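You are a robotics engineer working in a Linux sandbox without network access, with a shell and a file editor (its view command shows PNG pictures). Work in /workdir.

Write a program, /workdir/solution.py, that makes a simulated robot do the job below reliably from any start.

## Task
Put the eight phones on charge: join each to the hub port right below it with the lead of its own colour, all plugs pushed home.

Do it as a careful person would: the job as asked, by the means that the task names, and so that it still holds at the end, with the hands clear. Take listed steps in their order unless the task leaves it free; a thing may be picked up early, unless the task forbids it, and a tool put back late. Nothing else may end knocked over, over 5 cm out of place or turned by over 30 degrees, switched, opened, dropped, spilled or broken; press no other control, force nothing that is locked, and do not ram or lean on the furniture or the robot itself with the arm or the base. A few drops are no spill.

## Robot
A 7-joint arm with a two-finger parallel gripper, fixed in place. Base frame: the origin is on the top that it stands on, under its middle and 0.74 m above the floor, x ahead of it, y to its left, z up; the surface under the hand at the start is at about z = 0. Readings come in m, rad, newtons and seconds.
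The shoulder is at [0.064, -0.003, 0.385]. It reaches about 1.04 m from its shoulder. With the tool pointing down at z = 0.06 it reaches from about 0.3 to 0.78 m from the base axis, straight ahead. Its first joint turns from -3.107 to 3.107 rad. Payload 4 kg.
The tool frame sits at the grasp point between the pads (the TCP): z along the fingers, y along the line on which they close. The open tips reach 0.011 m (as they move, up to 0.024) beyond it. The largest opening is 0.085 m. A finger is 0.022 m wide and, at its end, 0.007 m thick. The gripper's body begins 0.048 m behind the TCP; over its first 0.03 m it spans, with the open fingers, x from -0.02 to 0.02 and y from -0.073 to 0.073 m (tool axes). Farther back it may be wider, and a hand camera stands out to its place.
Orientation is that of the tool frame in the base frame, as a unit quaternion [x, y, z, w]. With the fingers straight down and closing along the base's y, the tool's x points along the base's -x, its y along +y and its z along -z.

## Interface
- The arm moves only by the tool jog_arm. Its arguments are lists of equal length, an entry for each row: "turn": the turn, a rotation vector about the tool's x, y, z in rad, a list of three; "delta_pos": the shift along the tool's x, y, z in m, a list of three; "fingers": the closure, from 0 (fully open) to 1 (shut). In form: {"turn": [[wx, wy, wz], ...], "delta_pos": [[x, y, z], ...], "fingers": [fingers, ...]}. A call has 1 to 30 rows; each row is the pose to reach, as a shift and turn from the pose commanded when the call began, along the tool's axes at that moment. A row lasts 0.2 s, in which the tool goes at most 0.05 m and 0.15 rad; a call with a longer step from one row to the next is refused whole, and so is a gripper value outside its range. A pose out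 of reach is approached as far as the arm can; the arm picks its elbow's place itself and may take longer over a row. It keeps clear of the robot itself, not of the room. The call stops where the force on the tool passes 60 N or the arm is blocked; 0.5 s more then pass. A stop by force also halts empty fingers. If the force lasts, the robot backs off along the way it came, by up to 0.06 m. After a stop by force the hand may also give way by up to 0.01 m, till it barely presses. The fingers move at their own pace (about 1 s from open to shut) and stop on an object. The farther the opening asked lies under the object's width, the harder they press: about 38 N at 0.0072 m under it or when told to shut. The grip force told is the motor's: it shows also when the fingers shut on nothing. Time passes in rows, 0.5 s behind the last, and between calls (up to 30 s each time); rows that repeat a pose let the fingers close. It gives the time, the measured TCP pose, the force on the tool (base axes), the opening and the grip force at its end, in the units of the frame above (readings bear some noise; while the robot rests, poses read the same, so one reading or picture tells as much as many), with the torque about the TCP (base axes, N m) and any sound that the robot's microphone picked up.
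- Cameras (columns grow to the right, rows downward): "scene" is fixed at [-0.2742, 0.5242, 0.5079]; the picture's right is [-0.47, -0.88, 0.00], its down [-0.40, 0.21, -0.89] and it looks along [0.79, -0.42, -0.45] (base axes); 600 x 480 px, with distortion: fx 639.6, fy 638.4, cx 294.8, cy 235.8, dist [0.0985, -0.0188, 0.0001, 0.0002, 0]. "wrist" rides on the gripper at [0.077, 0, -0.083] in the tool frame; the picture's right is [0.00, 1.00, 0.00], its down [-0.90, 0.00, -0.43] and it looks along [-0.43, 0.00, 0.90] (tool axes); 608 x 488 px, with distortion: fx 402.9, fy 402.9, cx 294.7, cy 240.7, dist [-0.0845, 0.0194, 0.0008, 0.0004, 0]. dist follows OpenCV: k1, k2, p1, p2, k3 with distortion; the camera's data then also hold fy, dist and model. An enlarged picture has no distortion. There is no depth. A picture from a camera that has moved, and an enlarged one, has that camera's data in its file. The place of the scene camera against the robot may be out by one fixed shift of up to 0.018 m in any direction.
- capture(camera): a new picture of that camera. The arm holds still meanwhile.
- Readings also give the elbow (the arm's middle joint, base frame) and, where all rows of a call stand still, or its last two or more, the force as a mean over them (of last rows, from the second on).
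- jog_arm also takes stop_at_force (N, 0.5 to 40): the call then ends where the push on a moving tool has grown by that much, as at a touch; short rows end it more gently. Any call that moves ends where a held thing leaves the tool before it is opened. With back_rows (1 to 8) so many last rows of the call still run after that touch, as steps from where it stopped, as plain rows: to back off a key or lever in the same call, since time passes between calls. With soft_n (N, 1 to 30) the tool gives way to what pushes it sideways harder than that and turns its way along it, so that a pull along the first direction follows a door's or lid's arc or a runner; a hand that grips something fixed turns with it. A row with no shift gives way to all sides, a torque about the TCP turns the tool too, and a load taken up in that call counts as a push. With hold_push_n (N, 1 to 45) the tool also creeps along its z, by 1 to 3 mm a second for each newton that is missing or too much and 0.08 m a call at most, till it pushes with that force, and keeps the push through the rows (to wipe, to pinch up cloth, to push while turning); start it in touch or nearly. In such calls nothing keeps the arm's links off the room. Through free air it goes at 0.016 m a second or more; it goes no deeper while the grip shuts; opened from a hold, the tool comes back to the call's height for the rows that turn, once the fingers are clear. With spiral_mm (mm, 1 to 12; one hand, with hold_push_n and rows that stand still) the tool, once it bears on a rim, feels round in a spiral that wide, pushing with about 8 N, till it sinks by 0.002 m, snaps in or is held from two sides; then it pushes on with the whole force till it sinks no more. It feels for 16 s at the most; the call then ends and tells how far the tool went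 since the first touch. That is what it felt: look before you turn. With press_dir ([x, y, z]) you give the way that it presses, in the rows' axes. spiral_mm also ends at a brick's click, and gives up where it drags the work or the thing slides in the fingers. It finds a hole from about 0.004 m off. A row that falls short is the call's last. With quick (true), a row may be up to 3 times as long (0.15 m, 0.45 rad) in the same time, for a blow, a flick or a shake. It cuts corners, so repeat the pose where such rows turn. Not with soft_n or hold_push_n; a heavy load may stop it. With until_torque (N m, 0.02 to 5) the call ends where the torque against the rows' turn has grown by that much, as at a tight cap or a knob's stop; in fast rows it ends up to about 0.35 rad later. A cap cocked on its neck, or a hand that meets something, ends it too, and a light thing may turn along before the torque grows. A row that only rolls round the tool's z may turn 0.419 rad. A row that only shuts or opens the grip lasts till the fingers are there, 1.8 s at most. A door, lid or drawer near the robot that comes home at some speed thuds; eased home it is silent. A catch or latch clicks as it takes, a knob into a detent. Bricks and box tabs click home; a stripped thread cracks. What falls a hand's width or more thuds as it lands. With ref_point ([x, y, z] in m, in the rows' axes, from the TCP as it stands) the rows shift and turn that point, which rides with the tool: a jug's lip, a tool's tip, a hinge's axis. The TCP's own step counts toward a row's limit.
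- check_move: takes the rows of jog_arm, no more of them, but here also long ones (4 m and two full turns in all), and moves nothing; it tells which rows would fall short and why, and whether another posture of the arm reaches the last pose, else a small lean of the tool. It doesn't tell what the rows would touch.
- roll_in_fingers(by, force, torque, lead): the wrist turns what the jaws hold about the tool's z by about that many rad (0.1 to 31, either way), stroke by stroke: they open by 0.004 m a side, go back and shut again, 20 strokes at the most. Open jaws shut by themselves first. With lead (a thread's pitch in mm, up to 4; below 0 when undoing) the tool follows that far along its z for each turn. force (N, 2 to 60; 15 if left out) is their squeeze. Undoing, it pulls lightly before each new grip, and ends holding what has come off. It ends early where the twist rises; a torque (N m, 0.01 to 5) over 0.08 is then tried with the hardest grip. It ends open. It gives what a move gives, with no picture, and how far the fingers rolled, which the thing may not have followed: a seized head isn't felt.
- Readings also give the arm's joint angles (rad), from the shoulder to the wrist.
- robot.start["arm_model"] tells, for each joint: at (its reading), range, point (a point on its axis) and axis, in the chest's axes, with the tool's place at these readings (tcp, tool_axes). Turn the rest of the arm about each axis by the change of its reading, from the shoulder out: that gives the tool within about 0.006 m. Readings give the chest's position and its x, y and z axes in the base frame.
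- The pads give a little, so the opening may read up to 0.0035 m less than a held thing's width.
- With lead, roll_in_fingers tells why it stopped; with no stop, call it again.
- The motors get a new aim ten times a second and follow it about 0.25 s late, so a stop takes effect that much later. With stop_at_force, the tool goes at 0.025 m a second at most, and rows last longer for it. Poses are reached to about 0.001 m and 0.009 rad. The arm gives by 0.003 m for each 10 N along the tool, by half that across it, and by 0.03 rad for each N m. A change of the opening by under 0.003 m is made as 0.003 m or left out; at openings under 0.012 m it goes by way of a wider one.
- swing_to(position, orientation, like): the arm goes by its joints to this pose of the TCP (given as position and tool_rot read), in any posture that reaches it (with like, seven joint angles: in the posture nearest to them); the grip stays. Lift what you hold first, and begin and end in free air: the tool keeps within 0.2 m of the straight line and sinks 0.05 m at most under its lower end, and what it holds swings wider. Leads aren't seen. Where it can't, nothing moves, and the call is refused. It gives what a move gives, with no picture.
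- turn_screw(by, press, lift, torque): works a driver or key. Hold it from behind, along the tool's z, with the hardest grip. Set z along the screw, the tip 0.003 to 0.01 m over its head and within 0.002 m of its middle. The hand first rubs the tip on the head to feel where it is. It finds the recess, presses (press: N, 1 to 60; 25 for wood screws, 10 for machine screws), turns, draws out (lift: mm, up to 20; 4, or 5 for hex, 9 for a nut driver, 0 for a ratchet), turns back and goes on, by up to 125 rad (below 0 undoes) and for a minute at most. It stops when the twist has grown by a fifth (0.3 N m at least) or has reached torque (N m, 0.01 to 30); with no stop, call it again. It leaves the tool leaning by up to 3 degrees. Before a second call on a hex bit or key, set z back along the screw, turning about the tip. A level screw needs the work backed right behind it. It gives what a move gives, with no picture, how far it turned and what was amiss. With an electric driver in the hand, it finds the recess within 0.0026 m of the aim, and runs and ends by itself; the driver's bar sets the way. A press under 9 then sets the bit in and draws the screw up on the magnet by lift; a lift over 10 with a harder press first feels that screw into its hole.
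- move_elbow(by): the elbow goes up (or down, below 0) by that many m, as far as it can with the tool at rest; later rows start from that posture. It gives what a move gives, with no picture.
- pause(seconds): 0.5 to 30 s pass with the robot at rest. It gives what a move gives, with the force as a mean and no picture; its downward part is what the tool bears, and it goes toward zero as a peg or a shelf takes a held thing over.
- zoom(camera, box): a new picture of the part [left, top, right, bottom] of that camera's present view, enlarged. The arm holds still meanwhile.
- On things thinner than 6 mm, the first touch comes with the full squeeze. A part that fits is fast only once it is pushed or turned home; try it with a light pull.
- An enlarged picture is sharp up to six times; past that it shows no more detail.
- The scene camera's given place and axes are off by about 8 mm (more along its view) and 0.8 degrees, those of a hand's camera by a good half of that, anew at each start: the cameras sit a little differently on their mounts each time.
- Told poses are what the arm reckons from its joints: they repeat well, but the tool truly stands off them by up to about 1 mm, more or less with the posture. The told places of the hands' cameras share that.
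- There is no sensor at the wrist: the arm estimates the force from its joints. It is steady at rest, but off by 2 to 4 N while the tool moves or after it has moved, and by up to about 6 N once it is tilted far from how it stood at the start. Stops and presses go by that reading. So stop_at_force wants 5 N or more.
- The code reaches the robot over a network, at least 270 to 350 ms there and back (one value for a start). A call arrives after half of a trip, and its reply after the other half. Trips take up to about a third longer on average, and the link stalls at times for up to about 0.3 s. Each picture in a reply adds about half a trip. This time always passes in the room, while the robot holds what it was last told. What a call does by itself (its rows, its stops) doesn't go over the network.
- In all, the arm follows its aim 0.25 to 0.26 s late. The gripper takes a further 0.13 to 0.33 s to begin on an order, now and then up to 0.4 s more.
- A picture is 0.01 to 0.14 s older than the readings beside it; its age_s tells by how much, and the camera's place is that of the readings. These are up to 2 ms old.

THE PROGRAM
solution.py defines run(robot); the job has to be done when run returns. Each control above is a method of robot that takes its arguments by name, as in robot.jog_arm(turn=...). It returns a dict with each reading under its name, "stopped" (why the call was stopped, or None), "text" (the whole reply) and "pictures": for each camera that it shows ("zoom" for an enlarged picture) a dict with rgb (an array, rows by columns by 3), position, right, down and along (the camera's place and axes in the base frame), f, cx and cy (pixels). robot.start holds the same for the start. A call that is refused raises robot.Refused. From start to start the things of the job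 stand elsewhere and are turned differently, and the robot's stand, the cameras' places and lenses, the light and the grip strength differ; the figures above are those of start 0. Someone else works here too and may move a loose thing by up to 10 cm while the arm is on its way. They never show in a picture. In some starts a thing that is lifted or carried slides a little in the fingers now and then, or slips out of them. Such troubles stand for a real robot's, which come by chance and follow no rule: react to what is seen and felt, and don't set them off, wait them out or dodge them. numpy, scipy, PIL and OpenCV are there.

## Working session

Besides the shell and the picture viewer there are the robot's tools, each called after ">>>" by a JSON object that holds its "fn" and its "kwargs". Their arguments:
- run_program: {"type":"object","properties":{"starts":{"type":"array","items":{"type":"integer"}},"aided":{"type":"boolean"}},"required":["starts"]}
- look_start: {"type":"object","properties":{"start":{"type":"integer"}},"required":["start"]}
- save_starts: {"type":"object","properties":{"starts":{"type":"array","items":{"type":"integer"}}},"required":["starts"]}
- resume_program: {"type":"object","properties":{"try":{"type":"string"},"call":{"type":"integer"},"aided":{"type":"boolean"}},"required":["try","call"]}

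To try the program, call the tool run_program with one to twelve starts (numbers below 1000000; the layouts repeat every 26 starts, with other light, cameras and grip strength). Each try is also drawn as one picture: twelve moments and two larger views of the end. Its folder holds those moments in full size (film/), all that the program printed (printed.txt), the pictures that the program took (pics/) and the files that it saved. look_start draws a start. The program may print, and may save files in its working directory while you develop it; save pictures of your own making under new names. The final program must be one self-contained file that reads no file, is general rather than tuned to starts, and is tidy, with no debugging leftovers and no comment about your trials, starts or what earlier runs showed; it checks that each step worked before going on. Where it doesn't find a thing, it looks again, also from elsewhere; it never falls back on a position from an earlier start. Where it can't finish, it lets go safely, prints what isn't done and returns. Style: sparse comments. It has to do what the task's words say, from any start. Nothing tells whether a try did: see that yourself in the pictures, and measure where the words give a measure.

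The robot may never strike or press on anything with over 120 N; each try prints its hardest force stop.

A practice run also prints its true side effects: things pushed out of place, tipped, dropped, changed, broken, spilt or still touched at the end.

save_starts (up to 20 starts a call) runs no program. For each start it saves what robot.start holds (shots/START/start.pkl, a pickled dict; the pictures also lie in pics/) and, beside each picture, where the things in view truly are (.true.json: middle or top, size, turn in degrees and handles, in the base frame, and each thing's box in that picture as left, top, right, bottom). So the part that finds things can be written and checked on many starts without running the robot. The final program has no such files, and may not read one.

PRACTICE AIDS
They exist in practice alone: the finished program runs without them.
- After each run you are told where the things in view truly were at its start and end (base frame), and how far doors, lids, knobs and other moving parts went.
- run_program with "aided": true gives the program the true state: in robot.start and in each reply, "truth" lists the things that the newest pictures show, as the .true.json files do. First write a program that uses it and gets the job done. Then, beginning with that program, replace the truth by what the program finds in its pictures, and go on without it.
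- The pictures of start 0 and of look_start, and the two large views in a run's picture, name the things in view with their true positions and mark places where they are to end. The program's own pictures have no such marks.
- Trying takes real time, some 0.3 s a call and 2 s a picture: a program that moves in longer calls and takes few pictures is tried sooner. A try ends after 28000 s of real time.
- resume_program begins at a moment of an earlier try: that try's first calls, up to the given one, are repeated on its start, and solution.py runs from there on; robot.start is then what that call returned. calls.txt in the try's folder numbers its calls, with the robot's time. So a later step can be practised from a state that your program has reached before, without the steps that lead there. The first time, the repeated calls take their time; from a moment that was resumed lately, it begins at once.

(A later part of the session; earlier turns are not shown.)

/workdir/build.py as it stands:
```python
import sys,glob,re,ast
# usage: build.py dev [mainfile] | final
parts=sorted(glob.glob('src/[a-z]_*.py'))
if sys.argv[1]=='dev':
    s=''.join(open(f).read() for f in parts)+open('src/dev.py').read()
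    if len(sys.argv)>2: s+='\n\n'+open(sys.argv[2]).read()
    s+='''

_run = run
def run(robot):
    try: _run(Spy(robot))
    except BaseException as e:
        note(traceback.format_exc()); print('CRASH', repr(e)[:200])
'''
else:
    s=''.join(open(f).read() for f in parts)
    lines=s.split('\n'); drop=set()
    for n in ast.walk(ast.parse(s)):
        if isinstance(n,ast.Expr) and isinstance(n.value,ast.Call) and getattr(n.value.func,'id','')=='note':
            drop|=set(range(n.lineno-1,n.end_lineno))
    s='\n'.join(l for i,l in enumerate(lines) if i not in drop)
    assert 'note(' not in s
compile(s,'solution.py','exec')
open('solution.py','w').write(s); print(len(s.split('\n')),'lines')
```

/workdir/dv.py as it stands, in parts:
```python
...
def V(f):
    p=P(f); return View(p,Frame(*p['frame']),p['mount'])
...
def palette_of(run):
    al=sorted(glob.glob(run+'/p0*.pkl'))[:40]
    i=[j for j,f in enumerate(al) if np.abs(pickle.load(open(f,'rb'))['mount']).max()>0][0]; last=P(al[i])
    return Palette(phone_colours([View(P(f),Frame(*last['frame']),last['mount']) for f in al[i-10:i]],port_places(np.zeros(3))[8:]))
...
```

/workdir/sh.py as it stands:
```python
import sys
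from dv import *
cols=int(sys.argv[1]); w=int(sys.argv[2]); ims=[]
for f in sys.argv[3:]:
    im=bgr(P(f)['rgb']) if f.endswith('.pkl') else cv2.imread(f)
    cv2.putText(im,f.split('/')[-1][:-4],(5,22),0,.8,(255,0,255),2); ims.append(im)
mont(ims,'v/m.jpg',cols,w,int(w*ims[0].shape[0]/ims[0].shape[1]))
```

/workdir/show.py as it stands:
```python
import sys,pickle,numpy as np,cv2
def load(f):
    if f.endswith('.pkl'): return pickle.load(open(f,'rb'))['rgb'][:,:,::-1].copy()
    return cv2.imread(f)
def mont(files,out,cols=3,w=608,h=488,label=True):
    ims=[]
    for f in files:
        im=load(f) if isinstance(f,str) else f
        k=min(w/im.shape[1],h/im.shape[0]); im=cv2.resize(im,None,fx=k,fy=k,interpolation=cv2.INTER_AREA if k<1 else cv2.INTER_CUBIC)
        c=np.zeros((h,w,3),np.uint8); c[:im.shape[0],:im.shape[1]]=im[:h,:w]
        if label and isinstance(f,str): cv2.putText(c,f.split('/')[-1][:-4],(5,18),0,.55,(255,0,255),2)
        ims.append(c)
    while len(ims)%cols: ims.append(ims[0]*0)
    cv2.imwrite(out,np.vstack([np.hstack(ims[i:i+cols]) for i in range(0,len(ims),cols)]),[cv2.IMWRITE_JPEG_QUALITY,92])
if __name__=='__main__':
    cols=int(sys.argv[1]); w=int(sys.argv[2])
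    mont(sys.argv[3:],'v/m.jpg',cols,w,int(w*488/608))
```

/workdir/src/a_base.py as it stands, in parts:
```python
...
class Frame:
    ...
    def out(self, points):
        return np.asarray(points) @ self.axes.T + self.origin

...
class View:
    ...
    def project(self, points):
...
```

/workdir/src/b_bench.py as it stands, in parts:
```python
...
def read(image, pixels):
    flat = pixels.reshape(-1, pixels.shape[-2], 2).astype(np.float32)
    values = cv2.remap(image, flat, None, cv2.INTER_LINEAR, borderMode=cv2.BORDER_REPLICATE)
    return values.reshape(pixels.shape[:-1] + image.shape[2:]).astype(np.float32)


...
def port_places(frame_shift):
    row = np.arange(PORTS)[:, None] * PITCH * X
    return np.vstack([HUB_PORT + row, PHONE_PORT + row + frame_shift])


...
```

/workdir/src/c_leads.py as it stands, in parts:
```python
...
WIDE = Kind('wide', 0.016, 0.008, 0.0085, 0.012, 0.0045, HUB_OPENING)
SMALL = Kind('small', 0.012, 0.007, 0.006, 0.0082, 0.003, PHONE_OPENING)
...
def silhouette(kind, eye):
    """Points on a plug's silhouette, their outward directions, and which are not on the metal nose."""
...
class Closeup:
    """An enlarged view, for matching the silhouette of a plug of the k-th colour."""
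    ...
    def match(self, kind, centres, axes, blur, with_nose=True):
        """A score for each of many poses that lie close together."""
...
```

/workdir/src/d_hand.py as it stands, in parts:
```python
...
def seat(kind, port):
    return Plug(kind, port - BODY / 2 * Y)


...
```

```bash
cd /workdir; mkdir -p keep; python3 build.py final && cp solution.py keep/v032.py && cp -r src keep/src032; python3 lg.py 032 | sed -E 's/ \([0-9]+ x[^)]*\)//g' | cut -c1-1500
```

```text
1380 lines
032_start6 728|223  |0: d2 d3.*.* |1:.* [173|55 cannot (array([ 0.0181, -0.0174,  0.0035]), 0.39)] [173|55 unplug] {178|55 ['heard: pop']} l1.*.* |2: d6.*.* |3:.*.* |4: d7.*.* |5:.*.* |6:.*.* |7:.*.*
032_start14 804|282  |0: l2 d3.*.* |1:.*.* |2: d6.*.* |3:.*.* |4: l7.*.* |5:.*.* |6:.*.* |7: l7.*.* |1: |1:
032_start15 768|246  |0: d2 <46|18 it found no way there; nothing> l0 l3.*.* |1: d6.*.* |2:.*.* |3:.*.* |4: d7.*.* |5:.*.* |6: d6.*.* |7: l7 <679|211 the lead is no longer there >.*.*
032_start17 674|216  |0: d2.*.* |1: d3 d6.*.* |2:.*.* |3:.*.* |4: d7.*.* |5:.*.* |6:.*.* |7:.*.*
032_start18 895|294  |0: l2 d3.*.* |1: d6.*.* |2:.*.* |3: d3 d3.*.* |4: d4.* {467|140 7: the held thing left the tool; the commanded pose is now the measured one []} <467|140 stopped in row 7: the held thi>.* |5: d7.* {593|182 9: the held thing left the tool; the commanded pose is now the measured one []} <593|182 stopped in row 9: the held thi> [599|184 cannot (array([ 0.0216, -0.0184,  0.0035]), 0.35)] [599|184 unplug] {604|184 ['heard: pop']}.*.* |6:.*.* |7:.*.*
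032_start19 924|271  |0: d0 d0 l2 l3.*.* |1: d6.*.* |2:.*.* |3:.* [371|111 cannot (array([ 0.0041, -0.0156,  0.0035]), 0.73)] [371|111 unplug] {376|111 ['heard: pop']} [381|112 press] <385|112 the plug is not square in the > [389|113 press] <393|113 the plug is not square in the > [397|114 press] <401|114 the plug is not square in the > [405|115 unplug] <409|115 the plug is not square in the > [413|116 unplug] <417|116 the plug is not square in the > [421|117 unplug] <425|117 the plug is not square in the > |4: d7.*.* |5:.*.* |6: l6.*.* |7: l7.*.* |3: [780|228 unplug] <784|228 the plug is not square in the > [788|229 unplug] <792|229 the plug is not square in the > [796|230 unplug] <800|230 the plug is not square in the > [804|231 unplug] <808|231 the plug is not square in the > [812|232 unplug] <816|232 the plug is not square in the > [820|233 unplug] <824|233 the plug is not square in the > |3: [853|250 unplug] <857|250 the plug is not square in the > [861|251 unplug] <865|251 the plug is not square in the > [869|252 unplug] <873|252 the plug is not square in the > [877|253 unplug] <881|253 the plug is not square in the > [885|254 unplug] <889|254 the plug is not square in the > [893|255 unplug] <897|255 the plug is not square in the >
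032_start22 928|289  |0: d2 l3 l3 l0.*.* |1: d6.*.* |2: l2.*.* |3:.*.* |4: d7.....*.* |5:.*.* |6:.*.* |7:. <801|241 the plug is no longer there > <818|248 the plug is no longer there > d7.*.*
032_start24 1771|654  |0: l2 l3.*.* |1:.*.* |2: l6 l2 <287|98 the lead is no longer there > <325|115 its lead is not to be seen > l2 l2 l6.*.* |3: {603|220 9: the held thing left the tool; the commanded pose is now the measured one ['heard: t} <603|220 stopped in row 9: the held thi>.*.* |4: d7.*.* |5: l6 <842|306 the lead is no longer there > l6 <882|324 the lead is no longer there > d5.* [994|366 cannot (array([-0.0354, -0.0409,  0.0035]), 1.34)] [994|366 unplug] {999|366 ['heard: pop']}~ l5 l6 <1090|403 the lead is no longer there >.*.* |6: l6 l6 l6 <1290|476 the lead is no longer there > l6 <1330|494 the lead is no longer there > l6 l6 l6 d6.*.* |7:.* {1630|600 9: the held thing left the tool; the commanded pose is now the measured one []} <1630|600 stopped in row 9: the held thi> <1644|605 the hand did not get there > [1649|606 unplug] {1654|606 ['heard: pop']}.*.*
```

```bash
cd /workdir && cat > st.py <<'E'
import sys,glob,re,numpy as np
# standoff + sight statistics
np.set_printoptions(precision=2,suppress=True,linewidth=200)
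for d in sorted(glob.glob('runs/%s_*'%sys.argv[1]),key=lambda d:int(d.split('start')[1])):
    S={'wide':[], 'small':[]}; sg=[]; k=0; odd=[]; kind=''
    for l in open(d+'/log.txt'):
        m=re.match(r'\[(\d+)\|(\d+)\] +(\S+) *(.*)',l)
        if not m: continue
        w=re.sub(r'[\[\]]',' ',m[4]).split()
        if m[3]=='===': k=w[1]
        if m[3]=='grip': kind=w[0][0]
        if m[3]=='standoff':
            s=float(w[1]); y=-float(w[4])
            if s<0.75 or y>0.6 or w[-1]=='True': odd.append('%s:%s%.2f/%.1f%s'%(m[2],w[0][0],s,y,'G' if w[-1]=='True' else ''))
            else: S[w[0]].append((s,float(w[3]),y))
        if m[3]=='sight': sg.append('%s%s'%(k,kind)+('-' if w[0]=='None' else '(%s,%s)'%(w[0],w[2])))
    print(d[9:],*['%s y %.1f..%.1f'%(n,np.array(v)[:,2].min(),np.array(v)[:,2].max()) for n,v in S.items() if v],' '.join(odd))
    if len(sys.argv)>2: print('    ',' '.join(sg))
E
python3 st.py 032 1 | cut -c1-700; grep -h "before TRUE" runs/032_start{6,17,18}/log.txt | awk '{$1="";$2=""; print}' | sed 's/dyaw.*//; s/TRUE//' | tr -d '\n'
```

```text
start6 wide y -2.0..-0.2 small y -2.0..-1.0 56:w0.38/6.0 207:s0.64/-2.0 209:s0.64/-2.0
     0w(0.6,-1.) 0s(-0.4,0.6) 1w(0.5,-0.8) 1w(0.5,-0.8) 1s(-0.1,0.5) 2w(0.2,-1.) 2s(-0.4,-0.) 3w(-0.2,-0.4) 3s(-0.4,-0.1) 4w(-0.2,-0.4) 4s(-0.6,0.2) 5w(-0.8,1.) 5s(-0.2,0.6) 6w(-1.1,0.5) 6s(-1.,0.8) 7w(-1.6,1.1) 7s(-0.8,0.7)
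start14 wide y -1.2..0.5 small y -1.2..-0.5 54:w1.13/0.8 61:w1.04/0.8 230:s0.64/-0.5 232:s0.65/-0.8 243:w1.10/1.0 247:w1.09/0.8 250:s0.64/-0.5 261:w1.09/1.0 268:s0.66/-0.5 279:w1.09/0.8
     0w(0.2,-0.3) 0s(-0.2,-0.2) 1w(-0.1,-0.2) 1s(0.1,-0.1) 2w(0.,-0.3) 2s(-0.,-0.2) 3w(-0.2,-0.1) 3s(-0.1,-0.2) 4w(0.,-0.3) 4s(-0.3,-0.2) 5w(-0.2,-0.1) 5s(-0.1,-0.3) 6w(-0.1,-0.2) 6s(-0.2,-0.6) 7w(-0.3,-0.3) 7s(-0.1,0.1)
start15 wide y -1.2..-0.0 small y -1.2..-0.8 230:s0.62/-1.2 232:s0.63/-1.0
     0w(0.2,-0.2) 0s(0.,-0.2) 1w(0.,-0.2) 1s(0.2,-0.) 2w- 2s(0.3,-0.) 3w(0.2,-0.3) 3s(0.1,-0.1) 4w(0.1,-0.2) 4s(-0.1,-0.4) 5w(-0.,-0.2) 5s(0.,0.2) 6w(0.,0.) 6s(0.,-0.2) 7w(0.2,-0.1) 7s(0.,0.1)
start17 wide y -1.2..-0.2 small y -1.2..-0.8 200:s0.65/-2.0 202:s0.65/-0.8
     0w(0.1,-0.1) 0s(-0.1,-0.1) 1w(0.,-0.) 1s(-0.,0.) 2w(0.,-0.3) 2s(-0.5,0.2) 3w(-0.1,0.1) 3s(-0.2,-0.1) 4w(-0.2,-0.2) 4s(-0.2,-0.2) 5w(-0.1,0.1) 5s(-0.1,0.1) 6w(-0.2,-0.3) 6s(-0.1,-0.2) 7w(-0.,0.1) 7s(0.1,0.1)
start18 wide y -1.2..-0.0 small y -1.0..-0.5 185:w0.44/-0.0 278:s0.60/-0.8 280:s0.62/-0.2
     0w(0.1,-0.1) 0s(0.,-0.2) 1w(0.4,-0.) 1s(0.3,-0.2) 2w(0.1,-0.1) 2s(0.1,-0.3) 3w(0.1,0.1) 3s(-0.1,-0.4) 4w(0.3,-0.3) 4s(0.2,0.1) 5w(-0.,-0.1) 5w(0.5,-0.1) 5s(0.2,-0.1) 6w(-0.,-0.1) 6s(0.1,-0.3) 7w(0.1,-0.1) 7s(-0.2,0.)
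start19 wide y -1.5..0.5 small y -1.2..-0.2 112:w0.55/7.5 113:w0.57/7.5 114:w0.56/7.8 115:w0.58/7.5 116:w0.56/7.2 117:w0.56/7.5 118:w0.57/7.5 212:s0.65/-1.2 214:s0.65/-0.8 221:w0.58/7.5 228:w0.56/7.8 229:w0.58/7.8 230:w0.57/7.8 231:w0.57/7.8 232:w0.57/7.2 233:w0.59/7.5 234:w0.57/7.8 236:s0.64/-0.8 243:w0.56/7.5 250:w0.57/7.5 251:w0.57/7.8 252:w0.56/7.5 253:w0.57/7.5 254:w0.58/7.5 255:w0.56/7.8 256:w0.58/7.5 258:s0.64/-1.0 265:w0.58/7.5
     0w(0.4,-0.4) 0s(-0.1,-0.2) 1w(0.3,-0.1) 1s(0.2,-0.1) 2w(0.3,-0.5) 2s(0.2,-0.4) 3w(0.5,-0.3) 4w(0.1,-0.6) 4s(-0.1,-0.1) 5w(0.1,-0.1) 5s(-0.2,-0.3) 6w(0.2,-0.1) 6s(-0.,0.3) 7w(0.,0.3) 7s(0.,0.2)
start22 wide y -1.0..0.2 small y -1.2..-0.8 141:w0.37/-0.0 166:w0.41/-0.0 234:w0.38/-0.8 273:s0.66/-1.2 275:s0.67/-1.2
     0w(0.1,0.5) 0s(0.2,0.2) 1w(0.1,0.2) 1s(0.2,0.2) 2w(0.3,0.2) 2s(0.4,0.1) 3w(0.,0.1) 3s(0.1,0.3) 4w- 4w- 4w- 4s(0.1,0.2) 5w(0.1,-0.) 5s(0.1,0.2) 6w(0.,0.1) 6s(0.1,-0.2) 7w(-0.2,0.4) 7w(0.,0.5) 7s(-0.3,0.2)
start24 wide y -1.2..-0.2 small y -1.5..-0.5 367:w0.34/8.5 607:w0.29/-0.8 638:s0.68/-0.8 640:s0.68/-0.8
     0w(0.1,-0.) 0s(-0.4,0.2) 1w(-0.2,0.1) 1s(-0.4,0.1) 2w(-0.2,-0.2) 2s(-0.7,-0.) 3w(-0.2,1.2) 3s(-0.3,0.1) 4w(-0.5,-0.) 4s(-0.4,-0.1) 5w(-0.4,-0.1) 5w(-0.5,0.2) 5s(-0.3,0.2) 6w(-0.3,-0.) 6s(-0.6,0.1) 7w(-0.1,0.3) 7w(-0.2,0.1) 7s(-0.4,0.2)
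  [-3.5 -0.1 -0.6]   [-3. -0.7 -0.4]   [-3.3 0.8 -0.3]   [-3.2 0.5 -0.6]   [-3.4 -0.1 -1.2]   [-2.9 -0.3 -1.9]   [-2.7 0.8 -0.7]   [-2.9 0.5 -1.9]   [-2.8 1. -0.7]   [-2.6 0.7 -1. ]   [-3. 0.5 -1. ]   [0.5 0.5 0.5]   [0.3 1. 0.6]   [-0.1 -0.1 0.1]   [ 0.5 0.6 -0. ]   [-0. -0.8 0.2]   [-0.2 1.4 0.2]   [ 0. -0.1 -0.2]   [ 0.4 1.6 -0. ]   [0.8 0.7 0.6]   [0.2 0.8 0.2]   [0.1 0.6 0. ]   [-0.2 1.2 0. ]   [-0.1 0.3 0.6]   [-0.1 0.3 0.3]   [ 0.2 0.2 -0.3]   [-0.4 1.5 0.3]   [0.3 0. 0.4]   [-0.1 0.8 -0.3]   [-0.5 0.3 0.6]   [-0.6 1.2 -0.1] 
```

```bash
cd /workdir && grep calib runs/032_start{6,14}/log.txt | cut -c1-330; awk -F'[[|]' '$3+0>=50 && $3+0<=62' runs/032_start14/log.txt | cut -c1-170; python3 sh.py 3 520 runs/032_start14/p054.pkl runs/032_start14/p061.pkl runs/032_start14/p062.pkl runs/032_start14/p241.pkl runs/032_start14/p239.pkl runs/032_start19/p113.pkl
```

```text
runs/032_start6/log.txt:[24|12] calib [-0.0032  0.0039  0.0059  0.0046  0.0112 -0.0036  0.3     0.3014  0.001  -0.0002  0.0001 -0.     -0.    ] [1, 4, 5, 5, 6, 4, 3, 1, 2, 2, 3, 2, 3, 4, 4, 2] [ 0.331   0.2298  0.049   0.052  -0.0576  0.0117  0.1365 -0.5729  0.4462  0.1453  0.0839  0.0832  0.0346 -0.1129 -0.445  -1.0272] 0.2122 
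runs/032_start14/log.txt:[24|12] calib [-0.0018  0.0044 -0.002   0.0063 -0.0034 -0.0043  0.2473  0.3513  0.0002 -0.0003  0.      0.     -0.    ] [2, 4, 5, 6, 6, 5, 4, 2, 2, 3, 3, 5, 3, 4, 3, 2] [ 0.1849 -0.0569 -0.0416 -0.0764  0.0589 -0.0076  0.0903  0.0071  0.1288  0.0045 -0.1391  0.0612  0.0456 -0.0934 -0.0421 -0.0021] 0.1737
[149|50] side True
[149|50] side 1.0469
[151|51] close 1 wide [ 0.1811 -0.07    0.004 ] yaw -0 pitch -0 score 1.04 TRUE[-0.3  0.5 -0.2] dyaw 0 tilt 90
[154|51] grip wide 0.0161 tilt 0.15 strain -0.226 [-1.9003  0.8994  0.6   ] [-0.2873 -0.444   0.5047] [ 0.3  1.  -0.2  1.7  0.1  0.4 -2.2]
[159|52] sight [-0.1  0.  -0.2] 0.1509
[162|53] before TRUE[ 0.   0.8 -0.5] dyaw 0 tilt 90
[163|53]   push 5 6.4000 6.7000 False [-0.3  0. ] [-0.4 -0.3]
[164|53]   push 9 10.3000 5.6000 False [-0.1  0.5] [-0.3 -0.1]
[165|53]   push 13 13.1000 3.8000 False [0.2 0.4] [ 0.9 -1.4]
[166|53]   push 17 18.2000 2.8000 False [0.2 0.8] [ 0.3 -0.8]
[167|53]   ! jog_arm None ['heard: snap']
[167|53]   push 21 18.2000 0.1000 True [0.8 0.8] [0.6 0.7]
[172|54] standoff wide 1.1300 0.4000 [ 0.25 -0.75  0.  ] False
[172|54] inspect 1 [0.7, -1000.0]
[177|57] side True
[177|57] side 1.0578
[179|58] close 1 small [ 0.0746 -0.0604  0.0035] yaw -31 pitch 0 score 1.06 TRUE[-0.8  0.7  0.3] dyaw 0 tilt 90
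[182|58] grip small 0.0120 tilt 0.15 strain -0.123 [-2.0005  1.3993  0.7   ] [0.4534 0.012  0.103 ] [ 0.6  0.9 -0.1  2.1 -0.2  0.  -2.6]
[185|59] sight [ 0.1  0.  -0.1] 0.1541
[188|60] before TRUE[-0.1  1.9  0.3] dyaw 0 tilt 90
[189|60]   push 5 5.8000 4.4000 False [ 0.4 -0.2] [0.2 0.1]
[190|60]   push 9 8.3000 3.3000 False [0.4 0. ] [-0.4  1.9]
[191|60]   ! jog_arm None ['heard: snap']
[191|60]   push 13 10.0000 -0.6000 True [0.4 1.3] [0.2 1.1]
[192|60]   push 17 15.3000 -0.8000 True [0.5 1. ] [0.2 1. ]
[197|61] standoff wide 1.0400 0.4000 [ 0.   -0.75  0.  ] False
[198|62] standoff small 1.2600 0.4000 [0.25 0.75 0.  ] False
[198|62] inspect 1 [0.7, -0.8]
[198|62] === port 2 340.2000
[198|62] inspect 2 [-1000.0, -1000.0]
```

View /workdir/v/m.jpg

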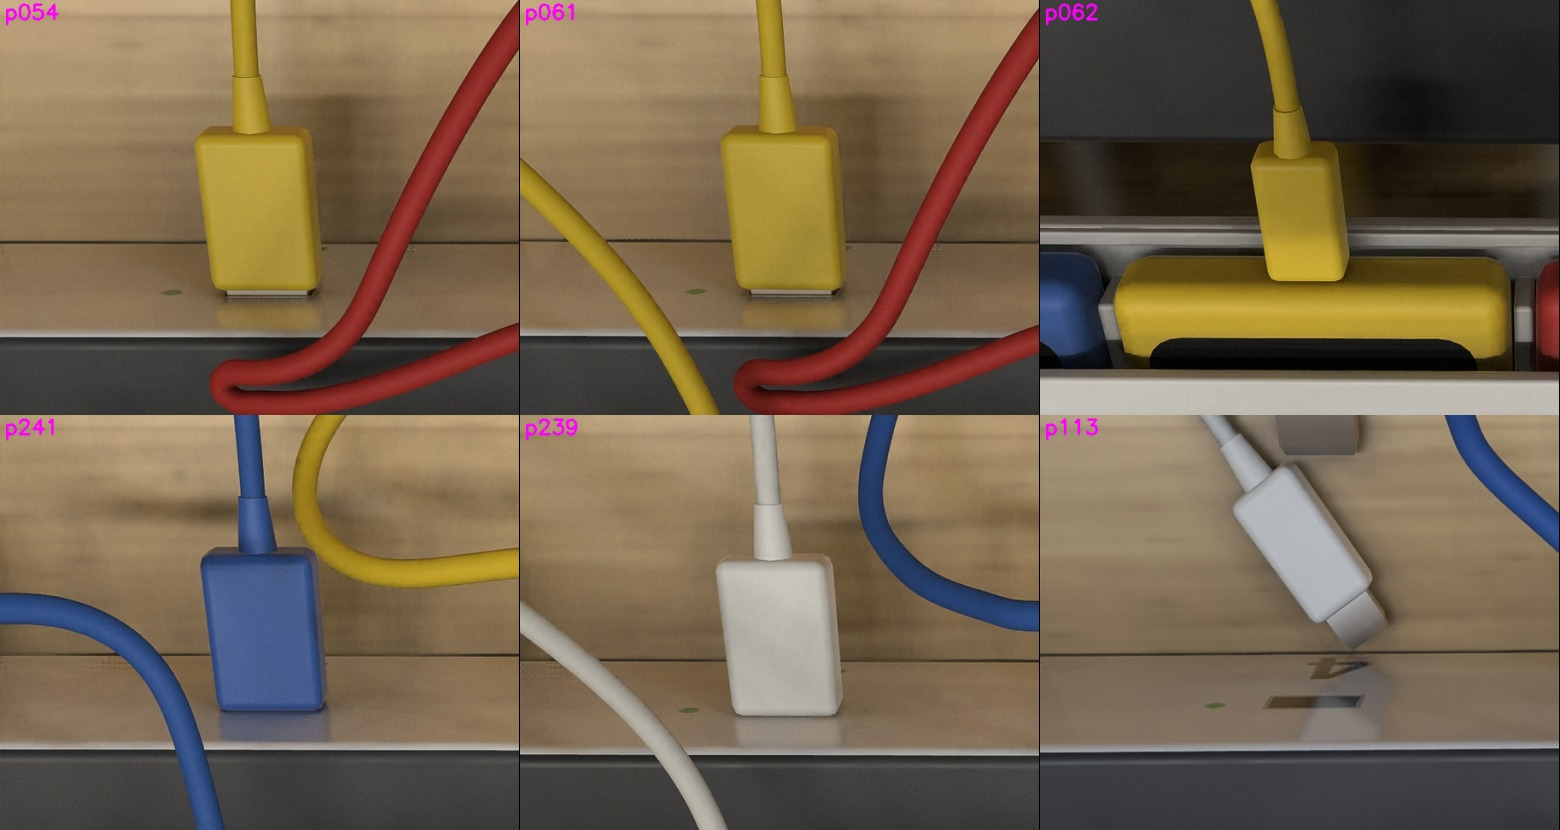

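```bash
cd /workdir && for s in 6 14 15 17 18 19 22 24; do echo -n "$s: "; awk '/ grip /{k=substr($3,1,1)} / push /{last=k":"$4"/"$5} /standoff/{if(last){printf "%s ", last}; last=""}' runs/032_start$s/log.txt | sed 's/000//g'; echo; done; grep -n "heard\|=== port 1" runs/030_start9/log.txt | head -8; python3 sh.py 3 520 runs/032_start14/p052.pkl runs/032_start14/p053.pkl runs/032_start14/p055.pkl
```

```text
6: w:18.2/-1.9 s:17.4/-3.5 w:15.8/-1.3 w:17.3/-1.6 s:17.4/-3.1 w:17.1/-2.5 s:18.4/-2.1 w:17.9/-1.3 s:17.2/-1.8 w:20.7/-0.9 s:16.8/-2.5 w:19.1/-1.8 s:15.9/-1.6 w:18.8/-1.3 s:18.2/-2.0 w:15.2/-1.7 s:16.2/-3.5 
14: w:17.4/-1.3 s:15.4/-1.4 w:18.2/0.1 s:15.3/-0.8 w:17.5/-1.3 s:16.7/-1.4 w:17.2/-1.2 s:15.6/-1.6 w:17.1/-1.3 s:18.7/-1.4 w:18.9/-0.9 s:17.5/-1.4 w:16.8/-0.7 s:19.1/-1.3 w:18.7/-0.9 s:16.9/-2.0 
15: w:16.9/-1.4 s:15.5/-2.1 w:18.5/-1.5 s:15.2/-2.1 w:14.8/-2.1 s:17.5/-2.5 w:18.0/-2.4 s:18.2/-2.3 w:18.7/-1.6 s:16.5/-2.4 w:15.4/-1.4 s:16.8/-2.0 w:15.4/-1.3 s:15.8/-2.5 w:15.4/-1.6 s:17.0/-2.3 
17: w:16.5/-1.1 s:17.5/-0.8 w:15.8/-1.2 s:16.6/-1.4 w:18.1/-1.9 s:17.7/-1.0 w:16.1/-1.2 s:17.5/-1.0 w:20.7/-1.0 s:17.3/-1.5 w:18.2/-1.7 s:18.9/-1.2 w:19.7/-1.3 s:15.8/-0.8 w:16.1/-0.6 s:15.6/-0.8 
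18: w:19.1/-1.0 s:19.1/-1.0 w:17.4/-0.8 s:15.1/-1.6 w:20.5/-1.3 s:16.5/-0.4 w:15.9/-0.8 s:15.7/-1.6 w:15.8/-0.6 s:18.3/-0.7 w:18.2/-1.1 w:15.1/0.2 s:17.4/-1.0 w:19.1/-0.9 s:17.0/-0.2 w:19.8/-0.9 s:16.6/-0.8 
19: w:17.0/-1.9 s:15.8/-1.6 w:18.4/-1.3 s:16.1/-2.0 w:20.8/-1.3 s:16.7/-1.4 w:17.0/-1.7 w:18.1/-1.8 s:15.6/-0.9 w:18.8/-1.4 s:15.1/-1.3 w:21.5/-0.7 s:19.7/-1.6 w:18.5/-0.7 s:18.9/-1.5 
22: w:17.8/-1.7 s:17.2/-1.8 w:17.8/-1.4 s:15.6/-1.7 w:19.9/-1.5 s:15.6/-1.4 w:18.4/-1.4 s:17.5/-1.6 w:18.1/-1.5 w:23.9/-2.8 w:17.1/-1.9 s:18.4/-1.6 w:15.7/-0.9 s:16.4/-1.2 w:16.1/-0.5 s:17.6/-1.0 w:15.8/-3.9 w:15.3/-0.3 s:16.6/-1.9 
24: w:17.8/-1.6 s:17.8/-1.1 w:18.1/-1.2 s:16.7/-1.0 w:17.9/-1.1 s:16.3/-1.3 w:16.2/-1.0 s:17.3/-1.4 w:18.0/-1.1 s:18.1/-1.2 w:19.4/-1.0 w:18.9/-0.8 s:16.0/-1.0 w:19.1/-1.5 s:15.5/-1.1 w:16.6/-0.6 w:18.8/-1.1 s:18.5/-2.1 
19:[79|29]   ! jog_arm None ['heard: snap']
29:[102|36]   ! jog_arm None ['heard: snap']
36:[110|38] === port 1 196.6000
57:[188|61]   ! jog_arm None ['heard: snap']
68:[212|68]   ! jog_arm None ['heard: snap']
85:[252|81]   ! jog_arm None ['heard: snap']
97:[277|88]   ! jog_arm None ['heard: snap']
114:[317|101]   ! jog_arm None ['heard: snap']
```

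View /workdir/v/m.jpg

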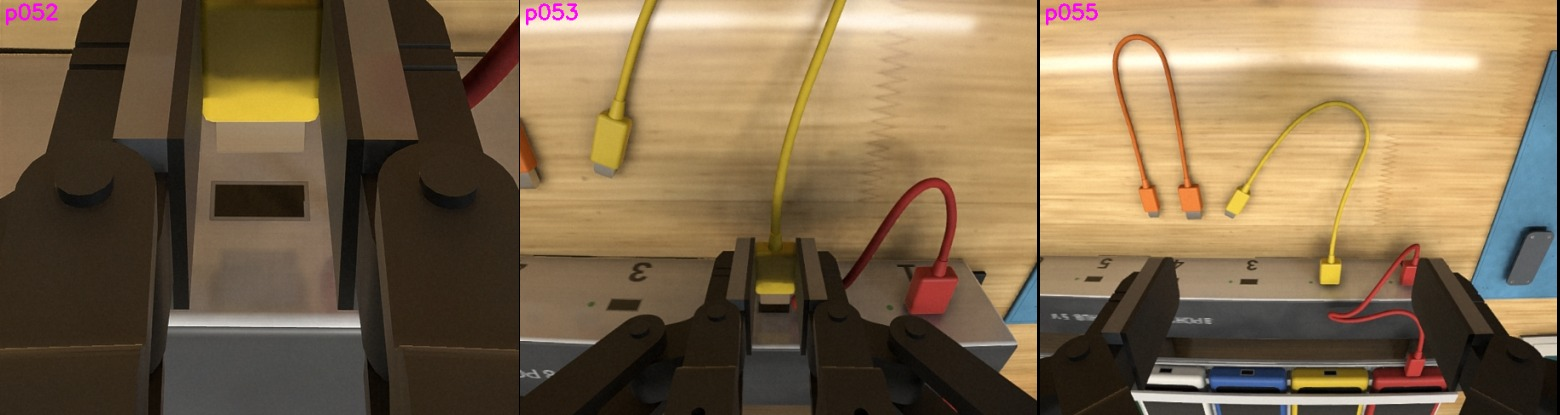

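```bash
cd /workdir && for s in 6 14 15 17 18 19 22 24; do echo -n "$s: "; grep " inspect " runs/032_start$s/log.txt | tail -n 40 | awk '{a[$3]=$4 $5} END{for(i=0;i<8;i++) printf "%-14s", a[i]}'; echo; done
```

```text
6: [-1.8,-1.8]   [-1.0,-1.5]   [-1.2,-1.2]   [-0.5,-1.2]   [-1.5,-1.2]   [-0.2,-1.2]   [-0.8,-1.5]   [-2.0,-2.0]   
14: [-0.5,-1.2]   [0.7,-1.0]    [-1.2,-1.0]   [-0.2,-0.8]   [-1.0,-0.8]   [-0.0,-1.0]   [-0.2,-1.0]   [-0.8,-0.5]   
15: [-0.2,-1.0]   [-0.2,-0.8]   [-0.0,-1.0]   [-0.2,-1.0]   [-1.0,-0.8]   [-0.2,-1.0]   [-0.2,-0.8]   [-1.2,-1.0]   
17: [-0.2,-0.8]   [-0.2,-1.0]   [-1.0,-1.2]   [-0.2,-0.8]   [-1.0,-1.0]   [-0.2,-1.0]   [-0.2,-1.0]   [-1.2,-0.8]   
18: [-0.2,-1.0]   [-0.0,-0.8]   [-0.2,-0.8]   [-0.2,-1.0]   [-1.0,-0.8]   [-0.0,-0.8]   [-0.0,-0.5]   [-1.0,-0.2]   
19: [-0.2,-0.5]   [-0.2,-0.8]   [-1.2,-1.0]   [7.5,-1000.0] [-0.2,-1.2]   [-0.0,-1.0]   [0.3,-0.8]    [-1.2,-1.0]   
22: [-0.5,-1.0]   [-0.5,-1.0]   [-0.8,-1.0]   [-0.2,-1.0]   [-0.8,-0.8]   [0.3,-1.2]    [-0.5,-1.2]   [-1.0,-1.2]   
24: [-0.5,-1.0]   [-0.2,-1.0]   [-1.0,-1.0]   [-0.2,-1.0]   [-1.0,-1.0]   [-0.2,-1.0]   [-0.2,-1.0]   [-1.0,-0.8]   
```

```bash
cd /workdir && cat > t18.py <<'E'
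from dv import *
import re
pl=port_places(np.zeros(3))
def groups(cl,p):
    view=cl.view; pts,out,painted=silhouette(p.kind,view.origin-p.centre)
    ys=np.linspace(-.003,.003,61); c=p.centre+ys[:,None]*Y
    at=view.project(c[:,None]+pts); step=view.project(c[0]+pts+0.0004*out)-at[0]
    ch=read(cl.layers,at-step)-read(cl.layers,at+step); e=np.linalg.norm(ch[...,:3],axis=2); s=e/(e+.8)+.5*ch[...,3]
    r=[]
    for m in (out[:,1]>.7,out[:,1]<-.7):
        m=m&painted; r.append('%4.1f'%(-ys[s[:,m].mean(1).argmax()]*1000) if m.any() else 'none')
    return '/'.join(r)
for d in sorted(glob.glob('runs/032_*')):
    pal=palette_of(d); pend=[]; last={}
    for l in open(d+'/log.txt'):
        m=re.match(r'\[(\d+)\|(\d+)\] +(\S+) *(.*)',l)
        if not m: continue
        n=int(m[2]); w=m[4].split()
        if m[3]=='standoff': pend.append((n,w[0]))
        if m[3]=='inspect':
            for n,kd in pend: last[kd,int(w[0])]=n
            pend=[]
    for kind in (WIDE,SMALL):
        print(d[14:].ljust(3),kind.name[0],'  '.join(groups(Closeup(V(d+'/p%03d.pkl'%last[kind.name,k]),pal,k),seat(kind,pl[k+8*(kind is SMALL)])) if (kind.name,k) in last else '-' for k in range(8)))
E
python3 t18.py
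```

```text
14  w -0.5/-0.7   0.7/ 0.5  -0.2/-1.0  -0.2/-1.1   0.1/-1.1  -0.0/-1.0  -0.3/-0.5  -0.9/-0.8
14  s -1.0/-1.0  -0.9/-1.1  -0.9/-1.1  -0.8/-0.8  -0.5/-0.7  -0.8/-0.9  -1.0/-1.1  -0.2/ 0.4
15  w -0.4/-0.2  -0.3/-0.4  -0.0/-0.7  -0.2/-1.2   0.1/-1.0  -0.2/-1.2  -0.2/-0.5  -1.2/-1.3
15  s -1.0/-0.5  -0.8/-0.9  -0.6/-0.9  -0.8/-0.8  -0.7/-1.0  -0.8/-0.6  -0.7/-0.9  -0.7/ 0.4
17  w -0.0/-0.4  -0.1/-0.3  -0.2/-0.9  -0.2/-1.2  -0.1/-1.4  -0.1/-1.0  -0.3/-0.6  -1.3/-1.2
17  s -0.7/-0.7  -0.8/-0.7  -0.8/-1.0  -0.6/-0.6  -0.8/-1.0  -0.8/ 0.1  -0.8/-0.4  -2.0/-0.5
18  w -0.1/-0.4  -0.0/-0.1  -0.0/-0.7  -0.1/-1.1  -1.0/-0.3  -0.0/-0.7   0.1/-0.0  -1.1/-0.9
18  s -0.8/-0.9  -0.5/-0.7  -0.6/-0.7  -0.6/-0.5  -0.7/-1.0  -0.7/-0.7  -0.5/-0.6  -0.4/ 0.5
19  w -0.1/-1.2  -0.2/-0.5  -0.3/-1.2   1.6/ 2.7  -0.1/-1.0   0.1/-1.0   0.5/ 0.1  -1.4/-1.6
19  s -0.3/-0.5  -0.7/-0.7  -0.6/-0.8  -  -1.0/-1.0  -0.7/-0.8  -0.5/-0.5  -2.3/-0.8
22  w -0.5/-0.4  -0.3/-0.5  -0.1/-0.5  -0.0/-0.8  -0.8/-0.5   0.2/-0.6  -0.3/-0.5  -1.2/-0.9
22  s -0.9/-1.2  -0.7/-1.1  -0.9/-1.1  -0.8/-0.9  -0.6/-0.7  -1.0/-1.1  -1.1/-1.1  -2.4/-1.5
24  w -0.3/-1.2  -0.2/-0.4  -0.0/-1.2  -0.3/-1.4  -0.0/-1.2  -0.0/-1.3  -0.3/-1.2  -1.1/-1.2
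24  s -0.8/-0.9  -0.9/-0.8  -0.8/-1.1  -0.7/-1.0  -0.9/-0.9  -0.8/-0.4  -1.0/-0.6  -2.1/-0.9
6   w -1.6/-2.4  -0.9/-1.2  -0.6/-1.6  -0.5/-1.7  -0.3/-1.6  -0.2/-1.4  -0.7/-2.1  -2.5/-2.5
6   s -1.7/-1.8  -1.3/-1.6  -1.2/-1.3  -1.2/-1.1  -1.2/-1.0  -1.1/-1.0  -1.5/-1.5  -2.3/-2.2
```

```bash
cd /workdir && cat > lx.sh <<'E'
#!/bin/bash
# lx.sh run from to
awk -F'[[|]' -v a=$2 -v b=$3 '$2+0>=a && $2+0<=b' runs/$1/log.txt | grep -v "shift\|before *$\|before no\|side True" | sed 's/np.float64//g; s/\([0-9]\.[0-9]\)000/\1/g; s/  */ /g' | cut -c1-${4:-150} | awk '$2=="push"{printf "%s/%s ", $4,$5; p=1; next} {if(p)print ""; p=0; print}'
E
grep -n "=== port [457]" runs/032_start22/log.txt; ./lx.sh 032_start22 480 640; ./lx.sh 032_start22 760 830
```

```text
155:[420|124] === port 4 715.5000
232:[622|185] === port 5 1016.4000
292:[748|223] === port 7 1220.2000
[480|141] standoff wide 0.3700 0.2600 [0.75 0. 0. ] False
[480|141] inspect 4 [-1000.0, -1000.0]
[492|146] scan {4: 2, 5: 2, 6: 2} map146
[516|158] scan {4: 2, 5: 2, 6: 2, 7: 2} map158
[519|160] side 0.8323
[521|161] close 4 wide [-0.0139 -0.02 0.0075] yaw -12 pitch 16 score 0.81 TRUE[ 0.4 0.4 -0.6] dyaw 0 tilt 74
[524|161] grip wide 0.0161 tilt 0.30 strain -0.142 [ 0.1996 -0.2004 3.1 ] [0.6447 0.4811 2.0431] [ 0.6 1.1 -0.1 1.3 0. 0.7 -2.4]
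[527|162] sight None 0.2999
[530|163] before TRUE[ 0.5 0.4 -0.1] dyaw 2 tilt 95
6.8/8.3 10.7/8.2 14.9/8.0 19.0/7.9 
[539|164] before TRUE[-0.2 0.7 0.5] dyaw 2 tilt 94
7.8/8.3 11.2/8.0 15.6/7.9 
[547|165] before TRUE[-0.2 0.3 0.3] dyaw 1 tilt 94
5.9/6.8 12.2/6.6 15.5/6.1 19.8/5.9 23.0/5.4 24.4/2.5 23.9/-2.8 
[559|166] standoff wide 0.4100 0.2900 [1. 0. 0.] False
[559|166] inspect 4 [-1000.0, -1000.0]
[571|171] scan {4: 2, 5: 2, 6: 2, 7: 2} map171
[574|173] side 0.8258
[576|174] close 4 wide [-0.0129 -0.0196 0.0079] yaw -11 pitch 18 score 0.81 TRUE[ 0.3 1. -0. ] dyaw 1 tilt 72
[579|174] grip wide 0.0161 tilt 0.30 strain -0.135 [-0.1039 -2.1998 2.5 ] [ 0.366 -0.025 0.3304] [ 0.6 1.1 -0.1 1.3 0.1 0.8 -2.4]
[582|175] sight None 0.2994
[585|176] before TRUE[ 0.3 0.2 -1.3] dyaw -0 tilt 96
4.3/6.1 7.6/4.7 11.8/3.4 
[589|176] ! jog_arm None ['heard: snap']
13.3/-1.7 17.1/-1.9 
[595|177] standoff wide 0.9300 0.5 [0. 0.75 0. ] False
[595|177] inspect 4 [-0.8, -1000.0]
[600|180] side 0.9926
[602|181] close 4 small [ 0.0626 -0.0331 0.0035] yaw -11 pitch -0 score 0.93 TRUE[1.1 0.8 0.4] dyaw -1 tilt 90
[605|181] grip small 0.0120 tilt 0.15 strain -0.111 [-2.303 -1.6959 3. ] [0.2865 0.0513 0.0445] [ 0.3 1.2 -0.2 1.2 0.1 0.7 -2.3]
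[608|182] sight [0.1 0. 0.2] 0.1500
[611|183] before TRUE[0. 1.2 0.3] dyaw -0 tilt 90
6.5/4.2 10.8/2.7 
[614|183] ! jog_arm None ['heard: snap']
10.2/-1.1 14.1/-1.4 18.4/-1.6 
[621|184] standoff wide 0.9200 0.4900 [0. 0.75 0. ] False
[622|185] standoff small 1.0100 0.3700 [-0.5 0.75 0. ] False
[622|185] inspect 4 [-0.8, -0.8]
[622|185] === port 5 1016.4
[622|185] inspect 5 [-1000.0, -1000.0]
[634|190] scan {5: 2, 6: 2, 7: 2} map190
[637|192] side 0.9902
[639|193] close 5 wide [ 0.0992 -0.0596 0.0041] yaw 21 pitch 0 score 0.95 no truth
[760|228] scan {7: 2} map228
[763|230] side 1.0102
[765|231] close 7 wide [-0.1321 -0.2928 0.0042] yaw -1 pitch -1 score 1.02 no truth
[768|231] grip wide 0.0161 tilt 0.35 strain -0.152 [-0.9063 -3.4984 1.1 ] [ 0.2307 0.6122 -0.3757] [-0.3 1.2 -0.4 1.4 -0. 0.7 -1.4]
[773|232] sight [-0.2 0. 0.4] 0.3511
7.2/8.3 11.8/8.1 14.0/7.7 17.7/4.9 15.8/-3.9 
[786|234] standoff wide 0.3800 0.2500 [1. 0.75 0. ] False
[786|234] inspect 7 [-1000.0, -1000.0]
[798|239] scan {7: 2} map239
[801|241] side False
[801|241] side 0.6501
[801|241] SETBACK 7 the plug is no longer there 
[803|241] inspect 7 [-1000.0, -1000.0]
[815|246] scan {7: 2} map246
[818|248] side 0.6513
[818|248] SETBACK 7 the plug is no longer there 
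[820|248] inspect 7 [-1000.0, -1000.0]
```

```bash
cd /workdir && ./lx.sh 032_start22 430 480 | tail -22; R=runs/032_start22; python3 sh.py 4 400 $R/p139.pkl $R/p140.pkl $R/p141.pkl $R/p160.pkl $R/p162.pkl $R/p163.pkl $R/p232.pkl $R/p233.pkl $R/p234.pkl $R/p240.pkl $R/p241.pkl $R/map239.jpg
```

```text
[432|129] scan {4: 2, 5: 2, 6: 2, 7: 2} map129
[432|129] park 7 drag -8 [ 0.3231 -0.1533 0.002 ] [ 0.34 -0.41 0. ] 0.0
[437|130] grip cable 0.0021 tilt 0.15 strain -0.142 [ 0.398 -1.1007 0.6 ] [ 0.5517 -0.1601 -0.3469] [ 0.1 1.1 -0.2 1.3 0.1 0.7 -1.8]
[453|135] scan {4: 2, 5: 2, 6: 2, 7: 2} map135
[456|137] side 0.9735
[458|138] close 4 wide [ 0.1029 -0.1605 0.004 ] yaw 17 pitch -0 score 0.96 TRUE[ 0.8 0.5 -0.1] dyaw 0 tilt 90
[461|138] grip wide 0.0161 tilt 0.15 strain -0.088 [ 0.1984 -0.9004 2.2 ] [-0.0707 -0.3923 0.7529] [ 0.1 1.2 -0.3 1.1 0.2 0.9 -1.6]
[466|139] sight None 0.1528
[469|140] before TRUE[1. 0.3 0.8] dyaw -0 tilt 90
9.6/9.9 10.9/8.5 13.9/7.1 18.9/7.0 23.4/6.8 18.1/-1.5 
[480|141] standoff wide 0.3700 0.2600 [0.75 0. 0. ] False
[480|141] inspect 4 [-1000.0, -1000.0]
```

View /workdir/v/m.jpg

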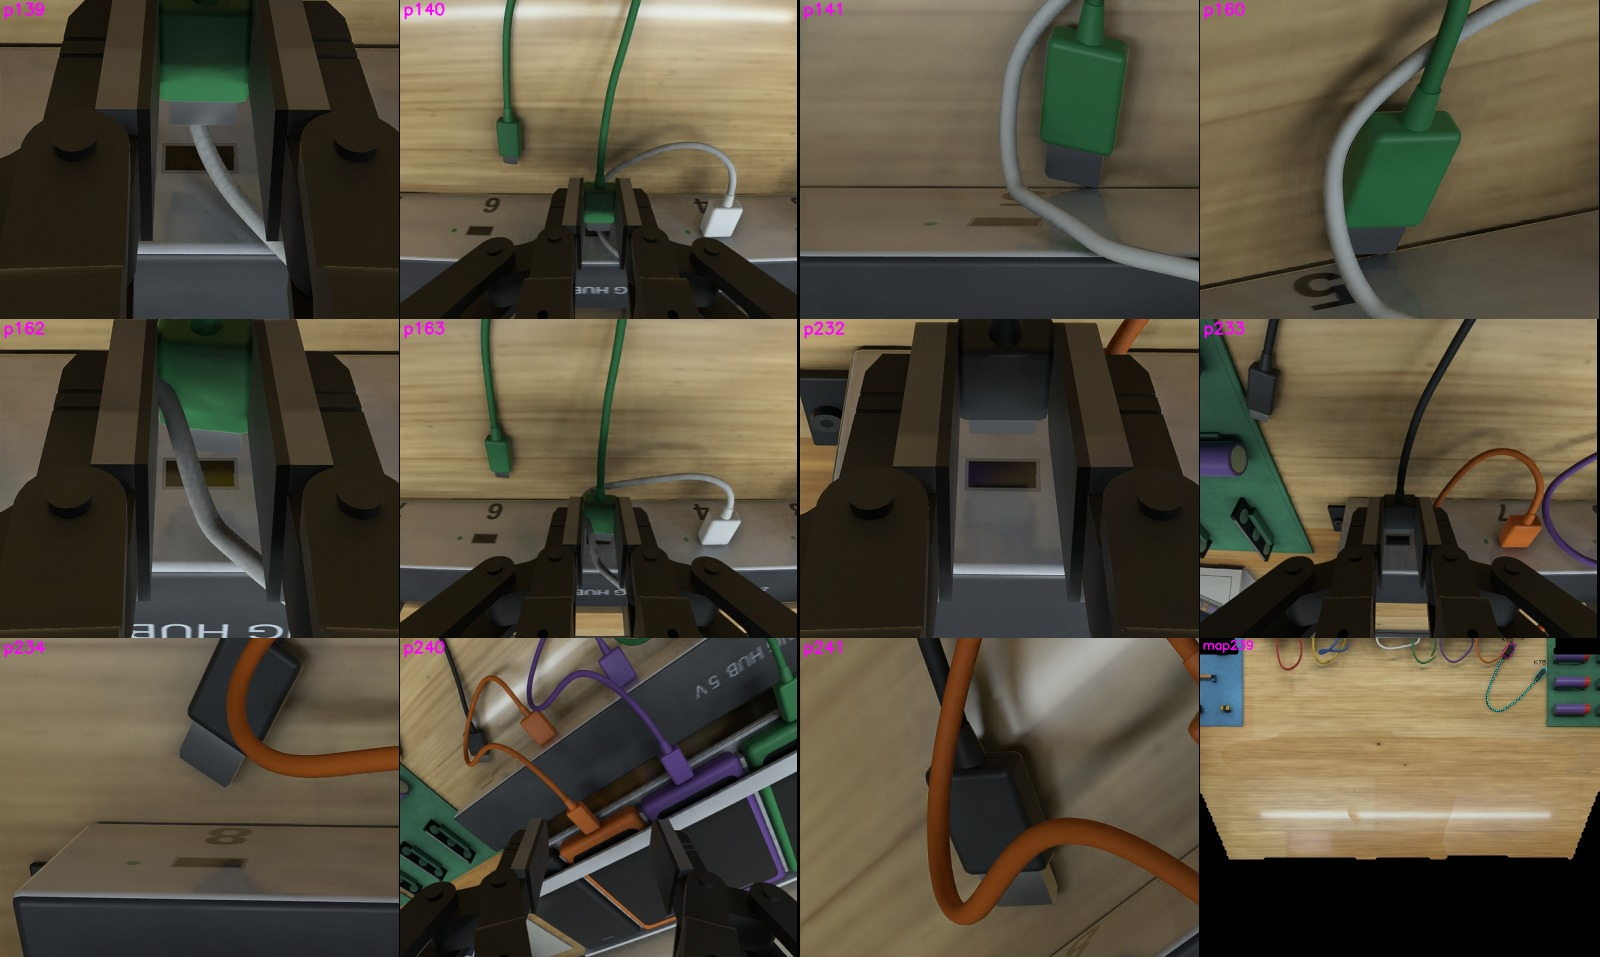

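```bash
cd /workdir && grep "scan \|park\|SETBACK\|shift\|=== \|grip cable" runs/032_start24/log.txt | sed 's/  */ /g' | cut -c1-110 | sed -n '14,52p'
```

```text
[212|67] scan {2: 1, 3: 2, 4: 2, 5: 2, 6: 2, 7: 2} map067
[236|79] scan {2: 2, 3: 2, 4: 2, 5: 2, 6: 2, 7: 2} map079
[236|79] park 6 lift 10 [ 0.2164 -0.187 0.002 ] [ 0.32 -0.43 0. ] 0.0000
[239|80] shift 0.8854 0.5940
[242|80] grip cable 0.0020 tilt 0.15 strain -0.194 [-0.202 -0.9996 1.2 ] [0.1522 0.0086 0.1742] [-0. 1.2 -0.8 
[260|85] scan {3: 2, 4: 2, 5: 2, 6: 2, 7: 2} map085
[284|97] scan {3: 2, 4: 2, 5: 2, 6: 2, 7: 2, 2: 1} map097
[284|97] park 2 lift 0 [ 0.2468 -0.2982 0.002 ] [ 0.24 -0.35 0. ] 0.0000
[287|98] shift 0.0594 0.0414
[287|98] SETBACK 2 the lead is no longer there 
[301|103] scan {3: 2, 4: 2, 5: 2, 6: 2, 7: 2} map103
[325|115] scan {3: 2, 4: 2, 5: 2, 6: 2, 7: 2} map115
[325|115] SETBACK 2 its lead is not to be seen 
[338|120] scan {2: 1, 3: 2, 4: 2, 5: 2, 6: 2, 7: 2} map120
[362|132] scan {2: 1, 3: 2, 4: 2, 5: 2, 6: 2, 7: 2} map132
[362|132] park 2 lift -3 [ 0.2278 -0.2639 0.002 ] [ 0.24 -0.35 0. ] 0.0000
[364|133] shift 0.4214 0.1735
[367|133] grip cable 0.0023 tilt 0.15 strain -0.209 [ 0.199 -0.5004 0. ] [ 0.2645 -0.0948 0.1742] [-0.2 1.1 -0
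[385|138] scan {2: 1, 3: 2, 4: 2, 5: 2, 6: 2, 7: 2} map138
[409|150] scan {2: 1, 3: 2, 4: 2, 5: 2, 6: 2, 7: 2} map150
[409|150] park 2 lift 3 [ 0.2458 -0.3521 0.002 ] [ 0.24 -0.35 0. ] 0.0000
[412|151] shift 0.5182 0.1682
[415|151] grip cable 0.0017 tilt 0.15 strain -0.125 [-0.1959 2.0004 4.6 ] [1.5201 1.0697 1.7742] [-0.6 1.2 -0.
[434|156] scan {2: 2, 3: 2, 4: 2, 5: 2, 6: 1, 7: 2} map156
[458|168] scan {2: 2, 3: 2, 4: 2, 5: 2, 6: 2, 7: 2} map168
[458|168] park 6 lift 4 [ 0.3026 -0.4268 0.002 ] [ 0.16 -0.33 0. ] 0.0000
[460|169] shift 0.9592 0.3877
[463|169] grip cable 0.0020 tilt 0.15 strain -0.172 [ 0.1994 -0.3004 0.8 ] [ 0.4442 -0.0486 0.3742] [-0.5 1.2 
[481|174] scan {2: 2, 3: 2, 4: 2, 5: 2, 6: 1, 7: 2} map174
[505|186] scan {2: 2, 3: 2, 4: 2, 5: 2, 6: 2, 7: 2} map186
[558|200] === port 3 910.5000
[570|205] scan {3: 2, 4: 2, 5: 2, 7: 2} map205
[594|217] scan {3: 2, 4: 2, 5: 2, 7: 2, 6: 1} map217
[603|220] SETBACK 3 stopped in row 9: the held thing left the tool; the commanded pose is now the measured one
[616|225] scan {3: 2, 4: 2, 5: 2, 6: 2, 7: 2} map225
[670|239] === port 4 1084.0000
[682|244] scan {4: 2, 5: 2, 6: 1, 7: 2} map244
[706|256] scan {4: 2, 5: 2, 6: 1, 7: 2} map256
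[706|256] park 7 drag 7 [ 0.3624 -0.1562 0.002 ] [ 0.32 -0.33 0. ] 0.0000
```

```bash
cd /workdir && R=runs/032_start24; python3 sh.py 3 560 $R/map079.jpg $R/map097.jpg $R/map115.jpg $R/map168.jpg $R/map217.jpg $R/map256.jpg $(ls $R/map*.jpg | awk -F'map' '$2+0>=295 && $2+0<=330' | sed -n '2p;4p') $(ls $R/map*.jpg | awk -F'map' '$2+0>=430 && $2+0<=500' | sed -n '2p')
```

```text
(no output)
```

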